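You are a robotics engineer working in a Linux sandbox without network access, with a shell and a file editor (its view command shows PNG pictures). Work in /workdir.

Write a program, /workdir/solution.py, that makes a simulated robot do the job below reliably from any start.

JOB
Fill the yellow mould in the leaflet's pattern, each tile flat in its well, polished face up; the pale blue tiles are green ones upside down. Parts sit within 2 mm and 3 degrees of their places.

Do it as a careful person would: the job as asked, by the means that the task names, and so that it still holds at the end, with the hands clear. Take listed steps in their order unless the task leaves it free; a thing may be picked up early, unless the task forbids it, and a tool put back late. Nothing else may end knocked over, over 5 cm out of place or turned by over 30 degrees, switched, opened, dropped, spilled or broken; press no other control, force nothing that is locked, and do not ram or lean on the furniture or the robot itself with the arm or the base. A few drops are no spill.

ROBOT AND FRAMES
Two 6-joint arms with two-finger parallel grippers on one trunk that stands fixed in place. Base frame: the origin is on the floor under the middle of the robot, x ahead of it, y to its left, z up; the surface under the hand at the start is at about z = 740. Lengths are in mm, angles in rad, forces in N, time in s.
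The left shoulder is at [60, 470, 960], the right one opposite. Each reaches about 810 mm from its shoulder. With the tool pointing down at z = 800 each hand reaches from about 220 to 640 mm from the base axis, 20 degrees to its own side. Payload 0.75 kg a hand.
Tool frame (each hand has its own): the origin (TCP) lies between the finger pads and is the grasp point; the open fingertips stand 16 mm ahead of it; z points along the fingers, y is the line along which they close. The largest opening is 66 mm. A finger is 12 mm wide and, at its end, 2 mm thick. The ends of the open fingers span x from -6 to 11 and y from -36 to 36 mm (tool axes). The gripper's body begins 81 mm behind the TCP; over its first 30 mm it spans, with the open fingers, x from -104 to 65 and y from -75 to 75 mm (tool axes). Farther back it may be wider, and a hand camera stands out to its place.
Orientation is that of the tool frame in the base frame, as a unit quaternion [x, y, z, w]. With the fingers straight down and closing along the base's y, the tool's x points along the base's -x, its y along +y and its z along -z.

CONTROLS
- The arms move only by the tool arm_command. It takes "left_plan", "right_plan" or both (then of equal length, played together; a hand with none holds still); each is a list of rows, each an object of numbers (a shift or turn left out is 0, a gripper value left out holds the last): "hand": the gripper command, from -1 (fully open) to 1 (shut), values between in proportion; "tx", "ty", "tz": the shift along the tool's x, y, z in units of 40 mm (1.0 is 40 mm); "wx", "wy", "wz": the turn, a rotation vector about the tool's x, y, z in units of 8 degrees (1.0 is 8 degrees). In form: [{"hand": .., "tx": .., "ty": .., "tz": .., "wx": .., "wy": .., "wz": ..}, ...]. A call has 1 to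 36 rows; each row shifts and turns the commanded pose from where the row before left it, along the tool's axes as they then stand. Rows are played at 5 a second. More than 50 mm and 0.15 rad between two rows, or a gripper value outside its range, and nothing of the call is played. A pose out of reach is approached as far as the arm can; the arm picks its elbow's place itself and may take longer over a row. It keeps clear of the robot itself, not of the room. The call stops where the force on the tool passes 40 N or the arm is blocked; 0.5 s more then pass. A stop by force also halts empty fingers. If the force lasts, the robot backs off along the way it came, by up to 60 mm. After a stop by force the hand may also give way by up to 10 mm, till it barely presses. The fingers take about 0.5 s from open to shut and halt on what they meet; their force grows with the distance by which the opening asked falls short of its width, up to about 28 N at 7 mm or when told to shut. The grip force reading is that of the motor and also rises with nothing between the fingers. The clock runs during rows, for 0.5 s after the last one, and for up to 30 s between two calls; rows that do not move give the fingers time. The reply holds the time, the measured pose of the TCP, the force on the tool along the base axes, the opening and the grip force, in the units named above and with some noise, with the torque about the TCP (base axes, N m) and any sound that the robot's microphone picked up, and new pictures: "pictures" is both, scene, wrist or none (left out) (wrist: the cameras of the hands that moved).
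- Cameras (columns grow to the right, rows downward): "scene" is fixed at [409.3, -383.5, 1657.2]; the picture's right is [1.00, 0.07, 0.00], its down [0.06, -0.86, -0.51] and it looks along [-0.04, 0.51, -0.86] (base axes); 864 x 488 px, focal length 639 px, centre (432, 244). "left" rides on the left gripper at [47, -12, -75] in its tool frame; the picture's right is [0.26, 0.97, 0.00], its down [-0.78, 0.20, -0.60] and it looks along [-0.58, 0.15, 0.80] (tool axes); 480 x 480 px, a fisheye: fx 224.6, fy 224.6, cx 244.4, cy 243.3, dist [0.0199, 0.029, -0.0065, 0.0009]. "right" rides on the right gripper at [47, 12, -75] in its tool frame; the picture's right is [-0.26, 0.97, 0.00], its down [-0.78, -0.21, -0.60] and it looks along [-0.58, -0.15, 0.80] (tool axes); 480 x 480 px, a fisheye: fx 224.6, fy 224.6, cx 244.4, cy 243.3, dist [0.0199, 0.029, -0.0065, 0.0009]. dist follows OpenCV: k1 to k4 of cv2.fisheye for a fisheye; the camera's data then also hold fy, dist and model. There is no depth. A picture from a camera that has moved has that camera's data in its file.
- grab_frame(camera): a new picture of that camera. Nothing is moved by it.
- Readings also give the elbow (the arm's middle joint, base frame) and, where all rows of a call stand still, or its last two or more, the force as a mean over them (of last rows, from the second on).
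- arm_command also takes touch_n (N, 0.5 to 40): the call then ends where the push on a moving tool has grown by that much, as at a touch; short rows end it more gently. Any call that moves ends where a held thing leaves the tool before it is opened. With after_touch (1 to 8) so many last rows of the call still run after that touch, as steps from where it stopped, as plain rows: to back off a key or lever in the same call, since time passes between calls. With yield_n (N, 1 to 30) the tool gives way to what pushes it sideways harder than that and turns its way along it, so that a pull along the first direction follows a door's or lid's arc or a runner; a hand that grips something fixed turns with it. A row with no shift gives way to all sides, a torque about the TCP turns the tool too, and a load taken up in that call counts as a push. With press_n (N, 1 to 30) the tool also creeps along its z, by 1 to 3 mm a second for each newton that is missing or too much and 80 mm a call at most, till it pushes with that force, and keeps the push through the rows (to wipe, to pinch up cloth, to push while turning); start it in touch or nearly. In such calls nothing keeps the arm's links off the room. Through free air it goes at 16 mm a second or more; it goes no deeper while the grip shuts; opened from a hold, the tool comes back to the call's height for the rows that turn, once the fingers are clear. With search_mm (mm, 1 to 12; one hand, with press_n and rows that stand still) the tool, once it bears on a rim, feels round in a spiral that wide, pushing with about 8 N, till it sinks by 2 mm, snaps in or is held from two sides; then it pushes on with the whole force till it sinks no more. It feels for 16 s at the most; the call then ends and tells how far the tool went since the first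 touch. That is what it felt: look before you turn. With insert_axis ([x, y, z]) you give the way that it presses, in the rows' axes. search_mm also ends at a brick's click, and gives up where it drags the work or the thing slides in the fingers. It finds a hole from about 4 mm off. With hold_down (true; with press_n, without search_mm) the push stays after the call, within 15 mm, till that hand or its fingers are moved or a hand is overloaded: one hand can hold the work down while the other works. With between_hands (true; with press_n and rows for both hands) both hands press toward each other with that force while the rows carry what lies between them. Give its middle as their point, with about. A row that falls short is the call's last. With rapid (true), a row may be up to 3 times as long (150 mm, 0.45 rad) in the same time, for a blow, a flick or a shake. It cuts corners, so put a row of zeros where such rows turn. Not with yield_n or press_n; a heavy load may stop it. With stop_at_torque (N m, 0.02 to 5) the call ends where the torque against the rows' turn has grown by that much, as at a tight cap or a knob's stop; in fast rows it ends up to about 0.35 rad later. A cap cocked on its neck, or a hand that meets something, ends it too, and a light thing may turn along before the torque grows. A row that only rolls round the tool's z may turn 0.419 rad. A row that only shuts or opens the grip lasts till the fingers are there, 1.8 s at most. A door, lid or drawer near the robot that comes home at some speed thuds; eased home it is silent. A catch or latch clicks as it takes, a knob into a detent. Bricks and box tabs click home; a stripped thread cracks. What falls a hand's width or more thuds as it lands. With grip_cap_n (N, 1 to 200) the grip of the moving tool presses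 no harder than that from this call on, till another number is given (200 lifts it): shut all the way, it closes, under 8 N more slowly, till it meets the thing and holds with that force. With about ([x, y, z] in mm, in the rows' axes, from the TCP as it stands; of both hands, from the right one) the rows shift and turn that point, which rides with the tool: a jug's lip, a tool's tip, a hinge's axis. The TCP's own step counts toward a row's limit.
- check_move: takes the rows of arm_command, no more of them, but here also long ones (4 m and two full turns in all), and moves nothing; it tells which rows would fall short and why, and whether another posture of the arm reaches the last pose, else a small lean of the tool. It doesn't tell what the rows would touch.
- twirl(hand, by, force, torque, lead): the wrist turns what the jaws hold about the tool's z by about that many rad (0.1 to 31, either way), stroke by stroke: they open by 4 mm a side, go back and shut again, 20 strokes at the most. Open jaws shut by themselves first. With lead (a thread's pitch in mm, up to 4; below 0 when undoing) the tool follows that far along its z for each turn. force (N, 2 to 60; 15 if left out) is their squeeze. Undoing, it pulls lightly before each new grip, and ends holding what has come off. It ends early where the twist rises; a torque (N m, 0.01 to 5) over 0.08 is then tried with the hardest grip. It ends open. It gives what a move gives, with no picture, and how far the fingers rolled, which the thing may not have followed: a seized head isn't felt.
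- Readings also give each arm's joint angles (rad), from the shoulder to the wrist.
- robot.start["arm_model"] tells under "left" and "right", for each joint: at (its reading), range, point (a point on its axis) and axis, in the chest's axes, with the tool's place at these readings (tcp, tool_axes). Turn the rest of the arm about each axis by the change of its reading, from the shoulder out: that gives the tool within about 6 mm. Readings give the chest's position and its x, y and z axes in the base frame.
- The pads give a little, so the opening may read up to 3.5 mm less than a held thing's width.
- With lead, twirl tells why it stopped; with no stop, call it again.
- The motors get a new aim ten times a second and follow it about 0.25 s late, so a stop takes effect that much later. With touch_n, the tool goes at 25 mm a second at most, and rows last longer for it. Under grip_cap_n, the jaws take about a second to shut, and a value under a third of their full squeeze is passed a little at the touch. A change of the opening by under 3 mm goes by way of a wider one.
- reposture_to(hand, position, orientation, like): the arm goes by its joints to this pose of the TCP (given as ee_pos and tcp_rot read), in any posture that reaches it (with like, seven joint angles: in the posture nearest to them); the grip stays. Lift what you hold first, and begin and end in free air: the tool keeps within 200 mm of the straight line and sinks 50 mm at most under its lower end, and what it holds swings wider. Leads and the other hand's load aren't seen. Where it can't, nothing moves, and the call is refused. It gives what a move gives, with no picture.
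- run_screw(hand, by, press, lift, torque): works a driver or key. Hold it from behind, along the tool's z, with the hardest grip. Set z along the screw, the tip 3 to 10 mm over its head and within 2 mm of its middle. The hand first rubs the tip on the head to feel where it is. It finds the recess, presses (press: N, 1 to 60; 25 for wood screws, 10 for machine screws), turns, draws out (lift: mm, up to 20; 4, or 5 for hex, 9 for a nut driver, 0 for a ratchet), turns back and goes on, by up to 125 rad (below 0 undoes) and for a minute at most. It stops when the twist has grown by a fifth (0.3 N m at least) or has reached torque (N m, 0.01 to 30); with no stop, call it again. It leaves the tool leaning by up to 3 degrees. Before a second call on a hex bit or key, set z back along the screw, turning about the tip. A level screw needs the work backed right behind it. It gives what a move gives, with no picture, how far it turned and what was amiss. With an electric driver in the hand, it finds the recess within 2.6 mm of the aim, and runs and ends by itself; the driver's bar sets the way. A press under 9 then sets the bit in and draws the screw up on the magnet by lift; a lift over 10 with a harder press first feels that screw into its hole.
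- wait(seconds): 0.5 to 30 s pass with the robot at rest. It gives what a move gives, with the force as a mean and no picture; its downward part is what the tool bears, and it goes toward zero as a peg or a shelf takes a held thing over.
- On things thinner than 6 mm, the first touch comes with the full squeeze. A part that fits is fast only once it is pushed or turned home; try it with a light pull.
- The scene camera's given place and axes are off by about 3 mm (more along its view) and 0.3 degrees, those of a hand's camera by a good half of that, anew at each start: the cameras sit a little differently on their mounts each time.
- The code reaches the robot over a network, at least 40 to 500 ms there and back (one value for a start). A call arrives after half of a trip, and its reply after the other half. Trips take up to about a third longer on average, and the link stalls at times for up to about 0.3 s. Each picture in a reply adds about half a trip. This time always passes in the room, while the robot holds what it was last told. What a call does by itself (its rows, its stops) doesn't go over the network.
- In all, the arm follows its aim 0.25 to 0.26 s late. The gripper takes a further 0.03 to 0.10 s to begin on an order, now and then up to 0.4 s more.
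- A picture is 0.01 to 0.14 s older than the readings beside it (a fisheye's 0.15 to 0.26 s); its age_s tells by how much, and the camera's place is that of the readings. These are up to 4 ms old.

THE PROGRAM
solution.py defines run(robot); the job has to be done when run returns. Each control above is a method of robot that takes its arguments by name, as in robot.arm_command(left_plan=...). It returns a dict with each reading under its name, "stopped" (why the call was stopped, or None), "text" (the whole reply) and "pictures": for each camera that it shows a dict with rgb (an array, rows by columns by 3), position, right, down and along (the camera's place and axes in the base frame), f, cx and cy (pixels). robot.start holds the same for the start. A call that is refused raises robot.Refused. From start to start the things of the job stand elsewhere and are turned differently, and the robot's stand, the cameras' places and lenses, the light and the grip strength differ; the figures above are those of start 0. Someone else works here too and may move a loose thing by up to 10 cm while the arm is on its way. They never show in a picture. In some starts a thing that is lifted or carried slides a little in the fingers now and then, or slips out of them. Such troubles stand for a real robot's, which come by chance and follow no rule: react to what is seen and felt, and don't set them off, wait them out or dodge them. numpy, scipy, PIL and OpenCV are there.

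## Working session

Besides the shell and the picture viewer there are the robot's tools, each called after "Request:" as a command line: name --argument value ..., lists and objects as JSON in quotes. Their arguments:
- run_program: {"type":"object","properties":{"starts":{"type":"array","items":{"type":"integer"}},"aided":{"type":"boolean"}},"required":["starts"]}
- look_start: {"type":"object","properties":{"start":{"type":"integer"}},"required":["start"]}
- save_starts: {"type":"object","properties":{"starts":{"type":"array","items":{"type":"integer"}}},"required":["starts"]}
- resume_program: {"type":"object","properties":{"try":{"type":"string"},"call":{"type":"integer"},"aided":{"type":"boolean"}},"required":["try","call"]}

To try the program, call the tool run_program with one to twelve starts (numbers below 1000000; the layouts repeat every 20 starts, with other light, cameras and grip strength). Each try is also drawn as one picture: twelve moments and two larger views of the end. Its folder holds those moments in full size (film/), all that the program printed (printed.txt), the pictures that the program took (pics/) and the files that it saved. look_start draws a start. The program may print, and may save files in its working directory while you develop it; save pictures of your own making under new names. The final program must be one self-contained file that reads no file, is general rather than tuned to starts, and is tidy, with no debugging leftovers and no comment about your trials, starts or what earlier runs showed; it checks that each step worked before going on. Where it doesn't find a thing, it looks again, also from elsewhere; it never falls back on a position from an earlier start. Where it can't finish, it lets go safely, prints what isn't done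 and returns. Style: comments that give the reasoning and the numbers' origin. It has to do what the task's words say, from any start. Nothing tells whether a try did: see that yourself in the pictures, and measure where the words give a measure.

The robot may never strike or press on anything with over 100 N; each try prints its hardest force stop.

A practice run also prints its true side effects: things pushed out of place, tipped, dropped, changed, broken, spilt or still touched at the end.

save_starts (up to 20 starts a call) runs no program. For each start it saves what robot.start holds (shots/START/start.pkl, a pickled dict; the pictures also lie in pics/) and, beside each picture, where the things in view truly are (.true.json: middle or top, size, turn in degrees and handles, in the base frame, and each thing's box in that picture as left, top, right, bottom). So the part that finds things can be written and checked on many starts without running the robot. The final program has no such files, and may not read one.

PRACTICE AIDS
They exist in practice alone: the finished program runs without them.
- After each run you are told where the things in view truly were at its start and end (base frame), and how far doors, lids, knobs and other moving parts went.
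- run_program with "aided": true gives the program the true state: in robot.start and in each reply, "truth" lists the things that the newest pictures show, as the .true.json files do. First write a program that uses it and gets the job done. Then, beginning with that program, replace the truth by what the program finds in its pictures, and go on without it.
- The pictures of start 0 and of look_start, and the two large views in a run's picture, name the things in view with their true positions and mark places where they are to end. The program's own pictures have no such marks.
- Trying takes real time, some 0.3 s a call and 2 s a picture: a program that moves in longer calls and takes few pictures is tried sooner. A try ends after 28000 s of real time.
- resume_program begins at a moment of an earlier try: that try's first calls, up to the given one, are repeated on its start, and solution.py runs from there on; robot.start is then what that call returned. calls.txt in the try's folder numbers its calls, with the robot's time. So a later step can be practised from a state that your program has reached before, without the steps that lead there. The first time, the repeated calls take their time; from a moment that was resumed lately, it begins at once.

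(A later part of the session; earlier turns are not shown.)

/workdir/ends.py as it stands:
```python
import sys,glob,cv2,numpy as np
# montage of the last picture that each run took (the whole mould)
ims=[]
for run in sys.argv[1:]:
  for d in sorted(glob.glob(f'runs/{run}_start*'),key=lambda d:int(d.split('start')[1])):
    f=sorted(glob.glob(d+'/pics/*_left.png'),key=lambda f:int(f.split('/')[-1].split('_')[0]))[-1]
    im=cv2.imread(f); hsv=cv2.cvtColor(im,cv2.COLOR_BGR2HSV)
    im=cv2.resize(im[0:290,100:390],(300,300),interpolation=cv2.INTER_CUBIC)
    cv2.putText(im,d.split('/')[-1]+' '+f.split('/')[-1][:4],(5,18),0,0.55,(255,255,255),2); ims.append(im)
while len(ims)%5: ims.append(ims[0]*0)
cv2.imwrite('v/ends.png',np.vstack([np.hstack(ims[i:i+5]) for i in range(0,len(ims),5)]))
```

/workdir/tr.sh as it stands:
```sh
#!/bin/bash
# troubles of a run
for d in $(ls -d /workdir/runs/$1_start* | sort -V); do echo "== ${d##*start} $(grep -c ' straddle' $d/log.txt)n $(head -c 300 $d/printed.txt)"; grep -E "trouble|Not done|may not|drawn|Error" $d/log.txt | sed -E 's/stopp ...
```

Request:
run_program --starts '[60,53,87,88,89,90,91,92,93,94,95,96]'

```text
start 60: the program ran to its end; ended at 1068 s after 547 calls; force stops 0; side effects: none; picture: runs/023_start60/film.png
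truly, at the start (base frame, mm): sample mould middle [412.0, 215.0, 744.0], turned 7.0 degrees; red mosaic tile middle [588.0, 492.0, 760.0], turned -76.0 degrees; green mosaic tile middle [355.0, 435.0, 760.0], turned -75.0 degrees; green mosaic tile middle [493.0, -27.0, 760.0], turned -99.0 degrees; cream mosaic tile middle [491.0, 558.0, 760.0], turned -79.0 degrees; green mosaic tile middle [335.0, 522.0, 760.0], turned -82.0 degrees; red mosaic tile middle [572.0, -41.0, 760.0], turned -94.0 degrees; cream mosaic tile middle [413.0, 539.0, 760.0], turned -76.0 degrees; green mosaic tile middle [510.0, 473.0, 760.0], turned -75.0 degrees; green mosaic tile middle [322.0, -93.0, 760.0], turned -97.0 degrees; cream mosaic tile middle [414.0, -16.0, 760.0], turned -96.0 degrees; red mosaic tile middle [432.0, 454.0, 760.0], turned -74.0 degrees; green mosaic tile middle [401.0, -103.0, 760.0], turned -100.0 degrees; cream mosaic tile middle [569.0, 576.0, 760.0], turned -78.0 degrees; green mosaic tile middle [334.0, -6.0, 760.0], turned -96.0 degrees; green mosaic tile middle [481.0, -114.0, 760.0], turned -97.0 degrees
truly, at the end (base frame, mm): sample mould middle [398.0, 223.0, 744.0], turned 7.0 degrees; red mosaic tile middle [332.0, 137.0, 747.0], turned -173.0 degrees; green mosaic tile middle [477.0, 207.0, 747.0], turned -82.0 degrees; green mosaic tile middle [413.0, 302.0, 747.0], turned 98.0 degrees; cream mosaic tile middle [369.0, 245.0, 747.0], turned -83.0 degrees; green mosaic tile middle [470.0, 258.0, 747.0], turned -83.0 degrees; red mosaic tile middle [420.0, 251.0, 747.0], turned 7.0 degrees; cream mosaic tile middle [426.0, 201.0, 747.0], turned -82.0 degrees; green mosaic tile middle [363.0, 295.0, 747.0], turned -82.0 degrees; green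 mosaic tile middle [433.0, 150.0, 747.0], turned -173.0 degrees; cream mosaic tile middle [312.0, 289.0, 747.0], turned -173.0 degrees; red mosaic tile middle [464.0, 308.0, 747.0], turned -82.0 degrees; green mosaic tile middle [318.0, 238.0, 747.0], turned 98.0 degrees; cream mosaic tile middle [483.0, 157.0, 747.0], turned -83.0 degrees; green mosaic tile middle [383.0, 144.0, 747.0], turned -173.0 degrees; green mosaic tile middle [325.0, 188.0, 747.0], turned -82.0 degrees

start 53: the program ran to its end; ended at 877 s after 513 calls; force stops 0; side effects: none; picture: runs/023_start53/film.png
truly, at the start (base frame, mm): sample mould middle [486.0, 207.0, 744.0], turned 25.0 degrees; red mosaic tile middle [636.0, 441.0, 760.0], turned -95.0 degrees; green mosaic tile middle [397.0, 463.0, 760.0], turned -94.0 degrees; green mosaic tile middle [501.0, -18.0, 760.0], turned -87.0 degrees; cream mosaic tile middle [566.0, 535.0, 760.0], turned -98.0 degrees; green mosaic tile middle [407.0, 552.0, 760.0], turned -101.0 degrees; red mosaic tile middle [581.0, -15.0, 760.0], turned -82.0 degrees; cream mosaic tile middle [486.0, 542.0, 760.0], turned -95.0 degrees; green mosaic tile middle [556.0, 448.0, 760.0], turned -94.0 degrees; green mosaic tile middle [348.0, -117.0, 760.0], turned -86.0 degrees; cream mosaic tile middle [422.0, -23.0, 760.0], turned -84.0 degrees; red mosaic tile middle [477.0, 456.0, 760.0], turned -93.0 degrees; green mosaic tile middle [427.0, -111.0, 760.0], turned -88.0 degrees; cream mosaic tile middle [645.0, 527.0, 760.0], turned -97.0 degrees; green mosaic tile middle [342.0, -30.0, 760.0], turned -84.0 degrees; green mosaic tile middle [507.0, -105.0, 760.0], turned -85.0 degrees
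truly, at the end (base frame, mm): sample mould middle [463.0, 215.0, 744.0], turned 24.0 degrees; red mosaic tile middle [477.0, 249.0, 747.0], turned -156.0 degrees; green mosaic tile middle [523.0, 269.0, 747.0], turned -156.0 degrees; green mosaic tile middle [409.0, 275.0, 747.0], turned 114.0 degrees; cream mosaic tile middle [363.0, 254.0, 747.0], turned -156.0 degrees; green mosaic tile middle [383.0, 208.0, 747.0], turned -156.0 degrees; red mosaic tile middle [451.0, 182.0, 747.0], turned -66.0 degrees; cream mosaic tile middle [430.0, 228.0, 747.0], turned -156.0 degrees; green mosaic tile middle [472.0, 135.0, 747.0], turned -156.0 degrees; green mosaic tile middle [404.0, 161.0, 747.0], turned -156.0 degrees; cream mosaic tile middle [497.0, 202.0, 747.0], turned -66.0 degrees; red mosaic tile middle [425.0, 114.0, 747.0], turned -157.0 degrees; green mosaic tile middle [518.0, 156.0, 747.0], turned -66.0 degrees; cream mosaic tile middle [565.0, 177.0, 747.0], turned -156.0 degrees; green mosaic tile middle [456.0, 295.0, 747.0], turned -156.0 degrees; green mosaic tile middle [544.0, 223.0, 747.0], turned -66.0 degrees

start 87: the program ran to its end; ended at 965 s after 569 calls; force stops 0; side effects: none; picture: runs/023_start87/film.png
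truly, at the start (base frame, mm): sample mould middle [418.0, 126.0, 744.0], turned 178.0 degrees; red mosaic tile middle [616.0, 327.0, 760.0], turned -87.0 degrees; green mosaic tile middle [376.0, 314.0, 760.0], turned -85.0 degrees; green mosaic tile middle [507.0, -128.0, 760.0], turned -102.0 degrees; cream mosaic tile middle [532.0, 410.0, 760.0], turned -90.0 degrees; green mosaic tile middle [372.0, 403.0, 760.0], turned -92.0 degrees; red mosaic tile middle [585.0, -145.0, 760.0], turned -97.0 degrees; cream mosaic tile middle [452.0, 405.0, 760.0], turned -86.0 degrees; green mosaic tile middle [536.0, 322.0, 760.0], turned -86.0 degrees; green mosaic tile middle [333.0, -185.0, 760.0], turned -100.0 degrees; cream mosaic tile middle [429.0, -113.0, 760.0], turned -99.0 degrees; red mosaic tile middle [456.0, 319.0, 760.0], turned -84.0 degrees; green mosaic tile middle [412.0, -199.0, 760.0], turned -103.0 degrees; cream mosaic tile middle [612.0, 414.0, 760.0], turned -88.0 degrees; green mosaic tile middle [350.0, -99.0, 760.0], turned -99.0 degrees; green mosaic tile middle [491.0, -214.0, 760.0], turned -100.0 degrees
truly, at the end (base frame, mm): sample mould middle [422.0, 134.0, 744.0], turned 175.0 degrees; red mosaic tile middle [450.0, 157.0, 747.0], turned -95.0 degrees; green mosaic tile middle [348.0, 167.0, 747.0], turned -95.0 degrees; green mosaic tile middle [454.0, 208.0, 747.0], turned -95.0 degrees; cream mosaic tile middle [446.0, 106.0, 747.0], turned -95.0 degrees; green mosaic tile middle [441.0, 55.0, 747.0], turned -95.0 degrees; red mosaic tile middle [395.0, 112.0, 747.0], turned 175.0 degrees; cream mosaic tile middle [399.0, 162.0, 747.0], turned -95.0 degrees; green mosaic tile middle [403.0, 213.0, 747.0], turned -95.0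 degrees; green mosaic tile middle [496.0, 102.0, 747.0], turned -95.0 degrees; cream mosaic tile middle [492.0, 51.0, 747.0], turned -5.0 degrees; red mosaic tile middle [505.0, 203.0, 747.0], turned -95.0 degrees; green mosaic tile middle [343.0, 116.0, 747.0], turned 85.0 degrees; cream mosaic tile middle [352.0, 218.0, 747.0], turned -95.0 degrees; green mosaic tile middle [501.0, 153.0, 747.0], turned -95.0 degrees; green mosaic tile middle [390.0, 60.0, 747.0], turned -5.0 degrees

start 88: the program ran to its end; ended at 995 s after 600 calls; force stops 0; side effects: none; picture: runs/023_start88/film.png
truly, at the start (base frame, mm): sample mould middle [400.0, 114.0, 744.0], turned 164.0 degrees; red mosaic tile middle [500.0, 412.0, 760.0], turned -89.0 degrees; green mosaic tile middle [260.0, 409.0, 760.0], turned -88.0 degrees; green mosaic tile middle [470.0, -103.0, 760.0], turned -97.0 degrees; cream mosaic tile middle [420.0, 499.0, 760.0], turned -92.0 degrees; green mosaic tile middle [260.0, 498.0, 760.0], turned -95.0 degrees; red mosaic tile middle [549.0, -115.0, 760.0], turned -93.0 degrees; cream mosaic tile middle [340.0, 497.0, 760.0], turned -89.0 degrees; green mosaic tile middle [420.0, 411.0, 760.0], turned -88.0 degrees; green mosaic tile middle [301.0, -174.0, 760.0], turned -96.0 degrees; cream mosaic tile middle [391.0, -94.0, 760.0], turned -95.0 degrees; red mosaic tile middle [340.0, 410.0, 760.0], turned -86.0 degrees; green mosaic tile middle [381.0, -182.0, 760.0], turned -98.0 degrees; cream mosaic tile middle [500.0, 499.0, 760.0], turned -90.0 degrees; green mosaic tile middle [311.0, -87.0, 760.0], turned -94.0 degrees; green mosaic tile middle [460.0, -191.0, 760.0], turned -96.0 degrees
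truly, at the end (base frame, mm): sample mould middle [385.0, 110.0, 744.0], turned 166.0 degrees; red mosaic tile middle [416.0, 129.0, 747.0], turned -104.0 degrees; green mosaic tile middle [305.0, 104.0, 747.0], turned -104.0 degrees; green mosaic tile middle [428.0, 179.0, 747.0], turned -103.0 degrees; cream mosaic tile middle [441.0, 18.0, 747.0], turned -104.0 degrees; green mosaic tile middle [378.0, 191.0, 747.0], turned -104.0 degrees; red mosaic tile middle [293.0, 54.0, 747.0], turned -13.0 degrees; cream mosaic tile middle [366.0, 141.0, 747.0], turned -104.0 degrees; green mosaic tile middle [453.0, 68.0, 747.0], turned -104.0 degrees; green mosaic tile middle [317.0, 153.0, 747.0], turned -104.0 degrees; cream mosaic tile middle [329.0, 203.0, 747.0], turned 166.0 degrees; red mosaic tile middle [478.0, 167.0, 747.0], turned -104.0 degrees; green mosaic tile middle [392.0, 30.0, 747.0], turned 76.0 degrees; cream mosaic tile middle [404.0, 80.0, 747.0], turned -103.0 degrees; green mosaic tile middle [465.0, 116.0, 747.0], turned -104.0 degrees; green mosaic tile middle [343.0, 42.0, 747.0], turned -14.0 degrees

start 89: the program ran to its end; ended at 806 s after 462 calls; force stops 0; side effects: none; picture: runs/023_start89/film.png
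truly, at the start (base frame, mm): sample mould middle [400.0, 109.0, 744.0], turned -173.0 degrees; red mosaic tile middle [526.0, 316.0, 760.0], turned -102.0 degrees; green mosaic tile middle [291.0, 365.0, 760.0], turned -100.0 degrees; green mosaic tile middle [420.0, -95.0, 760.0], turned -85.0 degrees; cream mosaic tile middle [466.0, 418.0, 760.0], turned -105.0 degrees; green mosaic tile middle [310.0, 452.0, 760.0], turned -107.0 degrees; red mosaic tile middle [500.0, -90.0, 760.0], turned -80.0 degrees; cream mosaic tile middle [388.0, 434.0, 760.0], turned -101.0 degrees; green mosaic tile middle [447.0, 332.0, 760.0], turned -101.0 degrees; green mosaic tile middle [270.0, -201.0, 760.0], turned -83.0 degrees; cream mosaic tile middle [340.0, -104.0, 760.0], turned -82.0 degrees; red mosaic tile middle [369.0, 349.0, 760.0], turned -99.0 degrees; green mosaic tile middle [350.0, -191.0, 760.0], turned -86.0 degrees; cream mosaic tile middle [545.0, 401.0, 760.0], turned -103.0 degrees; green mosaic tile middle [261.0, -114.0, 760.0], turned -82.0 degrees; green mosaic tile middle [429.0, -183.0, 760.0], turned -83.0 degrees
truly, at the end (base frame, mm): sample mould middle [385.0, 123.0, 744.0], turned -172.0 degrees; red mosaic tile middle [407.0, 152.0, 747.0], turned -173.0 degrees; green mosaic tile middle [420.0, 51.0, 747.0], turned -172.0 degrees; green mosaic tile middle [458.0, 158.0, 747.0], turned 97.0 degrees; cream mosaic tile middle [414.0, 102.0, 747.0], turned -173.0 degrees; green mosaic tile middle [464.0, 108.0, 747.0], turned -173.0 degrees; red mosaic tile middle [363.0, 95.0, 747.0], turned 8.0 degrees; cream mosaic tile middle [356.0, 145.0, 747.0], turned -173.0 degrees; green mosaic tile middle [400.0, 203.0, 747.0], turned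 -172.0 degrees; green mosaic tile middle [306.0, 139.0, 747.0], turned -172.0 degrees; cream mosaic tile middle [299.0, 189.0, 747.0], turned 97.0 degrees; red mosaic tile middle [451.0, 209.0, 747.0], turned -82.0 degrees; green mosaic tile middle [370.0, 44.0, 747.0], turned 8.0 degrees; cream mosaic tile middle [471.0, 57.0, 747.0], turned -83.0 degrees; green mosaic tile middle [350.0, 196.0, 747.0], turned 97.0 degrees; green mosaic tile middle [313.0, 88.0, 747.0], turned 8.0 degrees

start 90: the program ran to its end; ended at 916 s after 532 calls; force stops 0; side effects: none; picture: runs/023_start90/film.png
truly, at the start (base frame, mm): sample mould middle [456.0, 95.0, 744.0], turned -52.0 degrees; red mosaic tile middle [664.0, 332.0, 760.0], turned -88.0 degrees; green mosaic tile middle [424.0, 324.0, 760.0], turned -87.0 degrees; green mosaic tile middle [566.0, -150.0, 760.0], turned -87.0 degrees; cream mosaic tile middle [582.0, 417.0, 760.0], turned -91.0 degrees; green mosaic tile middle [422.0, 412.0, 760.0], turned -93.0 degrees; red mosaic tile middle [646.0, -148.0, 760.0], turned -83.0 degrees; cream mosaic tile middle [502.0, 413.0, 760.0], turned -87.0 degrees; green mosaic tile middle [584.0, 329.0, 760.0], turned -87.0 degrees; green mosaic tile middle [411.0, -248.0, 760.0], turned -86.0 degrees; cream mosaic tile middle [486.0, -154.0, 760.0], turned -85.0 degrees; red mosaic tile middle [504.0, 327.0, 760.0], turned -85.0 degrees; green mosaic tile middle [491.0, -242.0, 760.0], turned -88.0 degrees; cream mosaic tile middle [662.0, 419.0, 760.0], turned -89.0 degrees; green mosaic tile middle [406.0, -161.0, 760.0], turned -84.0 degrees; green mosaic tile middle [571.0, -238.0, 760.0], turned -86.0 degrees
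truly, at the end (base frame, mm): sample mould middle [429.0, 103.0, 744.0], turned -53.0 degrees; red mosaic tile middle [444.0, 210.0, 747.0], turned 37.0 degrees; green mosaic tile middle [363.0, 148.0, 747.0], turned -143.0 degrees; green mosaic tile middle [353.0, 77.0, 747.0], turned 127.0 degrees; cream mosaic tile middle [466.0, 98.0, 747.0], turned -142.0 degrees; green mosaic tile middle [475.0, 169.0, 747.0], turned -143.0 degrees; red mosaic tile middle [425.0, 67.0, 747.0], turned -53.0 degrees; cream mosaic tile middle [394.0, 107.0, 747.0], turned -143.0 degrees; green mosaic tile middle [403.0, 179.0, 747.0], turned -143.0 degrees; green mosaic tile middle [496.0, 58.0, 747.0], turned 127.0 degrees; cream mosaic tile middle [322.0, 118.0, 747.0], turned -53.0 degrees; red mosaic tile middle [434.0, 138.0, 747.0], turned -143.0 degrees; green mosaic tile middle [384.0, 36.0, 747.0], turned -53.0 degrees; cream mosaic tile middle [536.0, 88.0, 747.0], turned -143.0 degrees; green mosaic tile middle [506.0, 130.0, 747.0], turned 127.0 degrees; green mosaic tile middle [456.0, 27.0, 747.0], turned -53.0 degrees

start 91: the program ran to its end; ended at 911 s after 538 calls; force stops 0; side effects: none; picture: runs/023_start91/film.png
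truly, at the start (base frame, mm): sample mould middle [333.0, 215.0, 744.0], turned -8.0 degrees; red mosaic tile middle [516.0, 411.0, 760.0], turned -92.0 degrees; green mosaic tile middle [276.0, 419.0, 760.0], turned -90.0 degrees; green mosaic tile middle [475.0, 0.0, 760.0], turned -96.0 degrees; cream mosaic tile middle [440.0, 501.0, 760.0], turned -95.0 degrees; green mosaic tile middle [280.0, 507.0, 760.0], turned -97.0 degrees; red mosaic tile middle [555.0, -10.0, 760.0], turned -91.0 degrees; cream mosaic tile middle [360.0, 503.0, 760.0], turned -91.0 degrees; green mosaic tile middle [436.0, 413.0, 760.0], turned -91.0 degrees; green mosaic tile middle [308.0, -75.0, 760.0], turned -94.0 degrees; cream mosaic tile middle [396.0, 7.0, 760.0], turned -93.0 degrees; red mosaic tile middle [356.0, 416.0, 760.0], turned -89.0 degrees; green mosaic tile middle [388.0, -81.0, 760.0], turned -97.0 degrees; cream mosaic tile middle [520.0, 498.0, 760.0], turned -93.0 degrees; green mosaic tile middle [316.0, 12.0, 760.0], turned -93.0 degrees; green mosaic tile middle [467.0, -88.0, 760.0], turned -94.0 degrees
truly, at the end (base frame, mm): sample mould middle [352.0, 229.0, 744.0], turned -7.0 degrees; red mosaic tile middle [438.0, 295.0, 747.0], turned -98.0 degrees; green mosaic tile middle [317.0, 156.0, 747.0], turned -97.0 degrees; green mosaic tile middle [368.0, 150.0, 747.0], turned -97.0 degrees; cream mosaic tile middle [286.0, 315.0, 747.0], turned -97.0 degrees; green mosaic tile middle [273.0, 213.0, 747.0], turned -97.0 degrees; red mosaic tile middle [267.0, 162.0, 747.0], turned -97.0 degrees; cream mosaic tile middle [418.0, 144.0, 747.0], turned -98.0 degrees; green mosaic tile middle [425.0, 194.0, 747.0], turned -97.0 degrees; green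 mosaic tile middle [336.0, 308.0, 747.0], turned -97.0 degrees; cream mosaic tile middle [374.0, 201.0, 747.0], turned -97.0 degrees; red mosaic tile middle [381.0, 251.0, 747.0], turned -97.0 degrees; green mosaic tile middle [279.0, 264.0, 747.0], turned 173.0 degrees; cream mosaic tile middle [330.0, 258.0, 747.0], turned -97.0 degrees; green mosaic tile middle [431.0, 245.0, 747.0], turned -97.0 degrees; green mosaic tile middle [387.0, 302.0, 747.0], turned -97.0 degrees

start 92: the program ran to its end; ended at 946 s after 534 calls; force stops 0; side effects: none; picture: runs/023_start92/film.png
truly, at the start (base frame, mm): sample mould middle [427.0, 233.0, 744.0], turned 3.0 degrees; red mosaic tile middle [548.0, 419.0, 760.0], turned -98.0 degrees; green mosaic tile middle [310.0, 452.0, 760.0], turned -97.0 degrees; green mosaic tile middle [468.0, -35.0, 760.0], turned -88.0 degrees; cream mosaic tile middle [482.0, 517.0, 760.0], turned -101.0 degrees; green mosaic tile middle [324.0, 540.0, 760.0], turned -104.0 degrees; red mosaic tile middle [548.0, -34.0, 760.0], turned -84.0 degrees; cream mosaic tile middle [403.0, 527.0, 760.0], turned -97.0 degrees; green mosaic tile middle [468.0, 430.0, 760.0], turned -97.0 degrees; green mosaic tile middle [311.0, -130.0, 760.0], turned -87.0 degrees; cream mosaic tile middle [388.0, -37.0, 760.0], turned -86.0 degrees; red mosaic tile middle [389.0, 441.0, 760.0], turned -95.0 degrees; green mosaic tile middle [391.0, -126.0, 760.0], turned -89.0 degrees; cream mosaic tile middle [561.0, 505.0, 760.0], turned -99.0 degrees; green mosaic tile middle [308.0, -43.0, 760.0], turned -85.0 degrees; green mosaic tile middle [471.0, -122.0, 760.0], turned -87.0 degrees
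truly, at the end (base frame, mm): sample mould middle [410.0, 248.0, 744.0], turned 1.0 degrees; red mosaic tile middle [485.0, 326.0, 747.0], turned -89.0 degrees; green mosaic tile middle [487.0, 224.0, 747.0], turned -89.0 degrees; green mosaic tile middle [438.0, 172.0, 747.0], turned -179.0 degrees; cream mosaic tile middle [384.0, 273.0, 747.0], turned -89.0 degrees; green mosaic tile middle [486.0, 275.0, 747.0], turned -89.0 degrees; red mosaic tile middle [385.0, 222.0, 747.0], turned -179.0 degrees; cream mosaic tile middle [332.0, 323.0, 747.0], turned -89.0 degrees; green mosaic tile middle [434.0, 325.0, 747.0], turned -89.0 degrees; green mosaic tile middle [383.0, 324.0, 747.0], turned -89.0 degrees; cream mosaic tile middle [488.0, 173.0, 747.0], turned 1.0 degrees; red mosaic tile middle [435.0, 274.0, 747.0], turned -89.0 degrees; green mosaic tile middle [333.0, 272.0, 747.0], turned 91.0 degrees; cream mosaic tile middle [437.0, 223.0, 747.0], turned -89.0 degrees; green mosaic tile middle [334.0, 221.0, 747.0], turned -89.0 degrees; green mosaic tile middle [387.0, 171.0, 747.0], turned 1.0 degrees

start 93: the program ran to its end; ended at 1072 s after 521 calls; force stops 0; side effects: none; picture: runs/023_start93/film.png
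truly, at the start (base frame, mm): sample mould middle [486.0, 206.0, 744.0], turned 25.0 degrees; red mosaic tile middle [636.0, 440.0, 760.0], turned -95.0 degrees; green mosaic tile middle [397.0, 463.0, 760.0], turned -94.0 degrees; green mosaic tile middle [501.0, -18.0, 760.0], turned -87.0 degrees; cream mosaic tile middle [566.0, 535.0, 760.0], turned -98.0 degrees; green mosaic tile middle [407.0, 551.0, 760.0], turned -101.0 degrees; red mosaic tile middle [581.0, -15.0, 760.0], turned -82.0 degrees; cream mosaic tile middle [486.0, 542.0, 760.0], turned -95.0 degrees; green mosaic tile middle [557.0, 448.0, 760.0], turned -94.0 degrees; green mosaic tile middle [348.0, -117.0, 760.0], turned -86.0 degrees; cream mosaic tile middle [422.0, -23.0, 760.0], turned -84.0 degrees; red mosaic tile middle [477.0, 456.0, 760.0], turned -93.0 degrees; green mosaic tile middle [427.0, -111.0, 760.0], turned -88.0 degrees; cream mosaic tile middle [645.0, 527.0, 760.0], turned -97.0 degrees; green mosaic tile middle [342.0, -30.0, 760.0], turned -84.0 degrees; green mosaic tile middle [507.0, -106.0, 760.0], turned -85.0 degrees
truly, at the end (base frame, mm): sample mould middle [462.0, 214.0, 744.0], turned 26.0 degrees; red mosaic tile middle [474.0, 249.0, 747.0], turned -154.0 degrees; green mosaic tile middle [520.0, 271.0, 747.0], turned -154.0 degrees; green mosaic tile middle [382.0, 205.0, 747.0], turned -154.0 degrees; cream mosaic tile middle [360.0, 251.0, 747.0], turned -155.0 degrees; green mosaic tile middle [518.0, 157.0, 747.0], turned -154.0 degrees; red mosaic tile middle [426.0, 113.0, 747.0], turned 26.0 degrees; cream mosaic tile middle [428.0, 227.0, 747.0], turned -154.0 degrees; green mosaic tile middle [542.0, 225.0, 747.0], turned -154.0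 degrees; green mosaic tile middle [472.0, 135.0, 747.0], turned -154.0 degrees; cream mosaic tile middle [564.0, 179.0, 747.0], turned -64.0 degrees; red mosaic tile middle [498.0, 317.0, 747.0], turned -64.0 degrees; green mosaic tile middle [452.0, 295.0, 747.0], turned 116.0 degrees; cream mosaic tile middle [496.0, 203.0, 747.0], turned -154.0 degrees; green mosaic tile middle [404.0, 159.0, 747.0], turned -154.0 degrees; green mosaic tile middle [406.0, 273.0, 747.0], turned -154.0 degrees

start 94: the program ran to its end; ended at 946 s after 565 calls; force stops 0; side effects: none; picture: runs/023_start94/film.png
truly, at the start (base frame, mm): sample mould middle [400.0, 224.0, 744.0], turned 178.0 degrees; red mosaic tile middle [478.0, 425.0, 760.0], turned -88.0 degrees; green mosaic tile middle [238.0, 419.0, 760.0], turned -87.0 degrees; green mosaic tile middle [445.0, -32.0, 760.0], turned -100.0 degrees; cream mosaic tile middle [397.0, 511.0, 760.0], turned -91.0 degrees; green mosaic tile middle [237.0, 508.0, 760.0], turned -94.0 degrees; red mosaic tile middle [524.0, -47.0, 760.0], turned -95.0 degrees; cream mosaic tile middle [317.0, 508.0, 760.0], turned -88.0 degrees; green mosaic tile middle [398.0, 423.0, 760.0], turned -88.0 degrees; green mosaic tile middle [273.0, -95.0, 760.0], turned -98.0 degrees; cream mosaic tile middle [366.0, -19.0, 760.0], turned -97.0 degrees; red mosaic tile middle [318.0, 422.0, 760.0], turned -86.0 degrees; green mosaic tile middle [352.0, -106.0, 760.0], turned -101.0 degrees; cream mosaic tile middle [477.0, 512.0, 760.0], turned -90.0 degrees; green mosaic tile middle [287.0, -9.0, 760.0], turned -97.0 degrees; green mosaic tile middle [431.0, -119.0, 760.0], turned -98.0 degrees
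truly, at the end (base frame, mm): sample mould middle [376.0, 245.0, 744.0], turned 178.0 degrees; red mosaic tile middle [403.0, 270.0, 747.0], turned -92.0 degrees; green mosaic tile middle [349.0, 169.0, 747.0], turned -91.0 degrees; green mosaic tile middle [353.0, 322.0, 747.0], turned -92.0 degrees; cream mosaic tile middle [451.0, 167.0, 747.0], turned -92.0 degrees; green mosaic tile middle [452.0, 218.0, 747.0], turned -92.0 degrees; red mosaic tile middle [455.0, 320.0, 747.0], turned -1.0 degrees; cream mosaic tile middle [301.0, 323.0, 747.0], turned -91.0 degrees; green mosaic tile middle [404.0, 321.0, 747.0], turned -92.0 degrees; green mosaic tile middle [299.0, 221.0, 747.0], turned 179.0 degrees; cream mosaic tile middle [352.0, 271.0, 747.0], turned -2.0 degrees; red mosaic tile middle [350.0, 220.0, 747.0], turned -92.0 degrees; green mosaic tile middle [300.0, 272.0, 747.0], turned -2.0 degrees; cream mosaic tile middle [401.0, 219.0, 747.0], turned -91.0 degrees; green mosaic tile middle [453.0, 268.0, 747.0], turned -91.0 degrees; green mosaic tile middle [400.0, 168.0, 747.0], turned -1.0 degrees

start 95: the program ran to its end; ended at 1031 s after 512 calls; force stops 0; side effects: none; picture: runs/023_start95/film.png
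truly, at the start (base frame, mm): sample mould middle [407.0, 19.0, 744.0], turned -86.0 degrees; red mosaic tile middle [513.0, 352.0, 760.0], turned -64.0 degrees; green mosaic tile middle [297.0, 248.0, 760.0], turned -63.0 degrees; green mosaic tile middle [429.0, -175.0, 760.0], turned -82.0 degrees; cream mosaic tile middle [404.0, 397.0, 760.0], turned -67.0 degrees; green mosaic tile middle [259.0, 329.0, 760.0], turned -70.0 degrees; red mosaic tile middle [508.0, -165.0, 760.0], turned -77.0 degrees; cream mosaic tile middle [332.0, 362.0, 760.0], turned -64.0 degrees; green mosaic tile middle [441.0, 317.0, 760.0], turned -63.0 degrees; green mosaic tile middle [284.0, -288.0, 760.0], turned -80.0 degrees; cream mosaic tile middle [349.0, -187.0, 760.0], turned -79.0 degrees; red mosaic tile middle [369.0, 283.0, 760.0], turned -62.0 degrees; green mosaic tile middle [363.0, -274.0, 760.0], turned -83.0 degrees; cream mosaic tile middle [476.0, 431.0, 760.0], turned -66.0 degrees; green mosaic tile middle [271.0, -202.0, 760.0], turned -79.0 degrees; green mosaic tile middle [442.0, -262.0, 760.0], turned -80.0 degrees
truly, at the end (base frame, mm): sample mould middle [389.0, 36.0, 744.0], turned -86.0 degrees; red mosaic tile middle [460.0, 118.0, 747.0], turned -176.0 degrees; green mosaic tile middle [358.0, 110.0, 747.0], turned -86.0 degrees; green mosaic tile middle [310.0, 56.0, 747.0], turned 94.0 degrees; cream mosaic tile middle [362.0, 60.0, 747.0], turned -176.0 degrees; green mosaic tile middle [409.0, 114.0, 747.0], turned -86.0 degrees; red mosaic tile middle [318.0, -46.0, 747.0], turned 4.0 degrees; cream mosaic tile middle [416.0, 13.0, 747.0], turned -86.0 degrees; green mosaic tile middle [463.0, 67.0, 747.0], turned -86.0 degrees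; green mosaic tile middle [467.0, 16.0, 747.0], turned 94.0 degrees; cream mosaic tile middle [471.0, -34.0, 747.0], turned -86.0 degrees; red mosaic tile middle [413.0, 64.0, 747.0], turned -86.0 degrees; green mosaic tile middle [369.0, -42.0, 747.0], turned 4.0 degrees; cream mosaic tile middle [306.0, 107.0, 747.0], turned -176.0 degrees; green mosaic tile middle [315.0, 5.0, 747.0], turned 94.0 degrees; green mosaic tile middle [420.0, -38.0, 747.0], turned 4.0 degrees

start 96: the program ran to its end; ended at 1213 s after 595 calls; force stops 0; side effects: none; picture: runs/023_start96/film.png
truly, at the start (base frame, mm): sample mould middle [422.0, 198.0, 744.0], turned -98.0 degrees; red mosaic tile middle [542.0, 393.0, 760.0], turned -88.0 degrees; green mosaic tile middle [302.0, 386.0, 760.0], turned -87.0 degrees; green mosaic tile middle [507.0, -71.0, 760.0], turned -104.0 degrees; cream mosaic tile middle [461.0, 479.0, 760.0], turned -91.0 degrees; green mosaic tile middle [301.0, 475.0, 760.0], turned -94.0 degrees; red mosaic tile middle [584.0, -92.0, 760.0], turned -99.0 degrees; cream mosaic tile middle [381.0, 475.0, 760.0], turned -88.0 degrees; green mosaic tile middle [462.0, 391.0, 760.0], turned -87.0 degrees; green mosaic tile middle [331.0, -122.0, 760.0], turned -102.0 degrees; cream mosaic tile middle [429.0, -53.0, 760.0], turned -101.0 degrees; red mosaic tile middle [382.0, 389.0, 760.0], turned -85.0 degrees; green mosaic tile middle [409.0, -139.0, 760.0], turned -105.0 degrees; cream mosaic tile middle [541.0, 480.0, 760.0], turned -89.0 degrees; green mosaic tile middle [351.0, -37.0, 760.0], turned -101.0 degrees; green mosaic tile middle [487.0, -157.0, 760.0], turned -102.0 degrees
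truly, at the end (base frame, mm): sample mould middle [393.0, 216.0, 744.0], turned -101.0 degrees; red mosaic tile middle [303.0, 155.0, 747.0], turned 169.0 degrees; green mosaic tile middle [313.0, 205.0, 747.0], turned -101.0 degrees; green mosaic tile middle [383.0, 296.0, 747.0], turned 79.0 degrees; cream mosaic tile middle [332.0, 306.0, 747.0], turned -101.0 degrees; green mosaic tile middle [355.0, 146.0, 747.0], turned -100.0 degrees; red mosaic tile middle [423.0, 236.0, 747.0], turned -101.0 degrees; cream mosaic tile middle [414.0, 186.0, 747.0], turned -101.0 degrees; green mosaic tile middle [433.0, 286.0, 747.0], turned -101.0 degrees; green mosaic tile middle [323.0, 255.0, 747.0], turned -100.0 degrees; cream mosaic tile middle [455.0, 127.0, 747.0], turned -101.0 degrees; red mosaic tile middle [364.0, 196.0, 747.0], turned -100.0 degrees; green mosaic tile middle [405.0, 136.0, 747.0], turned -101.0 degrees; cream mosaic tile middle [373.0, 246.0, 747.0], turned -101.0 degrees; green mosaic tile middle [474.0, 227.0, 747.0], turned -101.0 degrees; green mosaic tile middle [464.0, 177.0, 747.0], turned -101.0 degrees
```

```bash
cd /workdir; ./tr.sh 023; grep pushed runs/023*/log.txt; cat runs/023*/printed.txt | head; python3 ends.py 023
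```

```text
== 53 0n 
== 60 2n 
[ 429 863] the tile has slid up between the fingers
== 87 5n 
[ 313 557] the well is out of reach
== 88 3n 
[ 60 106] the well is out of reach
== 89 0n 
[ 16 35] the tile isn't seen
== 90 0n 
== 91 1n 
[ 28 47] drawn [39.3 1.1 0.0] [0.0 0.0 0.4]
[ 476 820] the tile has slid up between the fingers
== 92 0n 
[ 295 539] the tile has slid up between the fingers
[ 398 717] the tile has slid up between the fingers
== 93 0n 
[ 319 657] (right hand): the held thing left the tool
== 94 4n 
[ 237 408] (left hand): the held thing left the tool
== 95 0n 
[ 121 249] the tile has slid up between the fingers
[ 133 274] the tile has slid up between the fingers
== 96 4n 
[ 540 1109] (left hand): the held thing left the tool
runs/023_start87/log.txt:[ 565   956]   pushed True [ 26.4 -16.5   0.0] [ 0.0  0.0 -0.3] astray 36 -> 10
runs/023_start88/log.txt:[ 596   987]   pushed True [ -8.6 -32.2   0.0] [0.0 0.0 0.9] astray 35 -> 2
```

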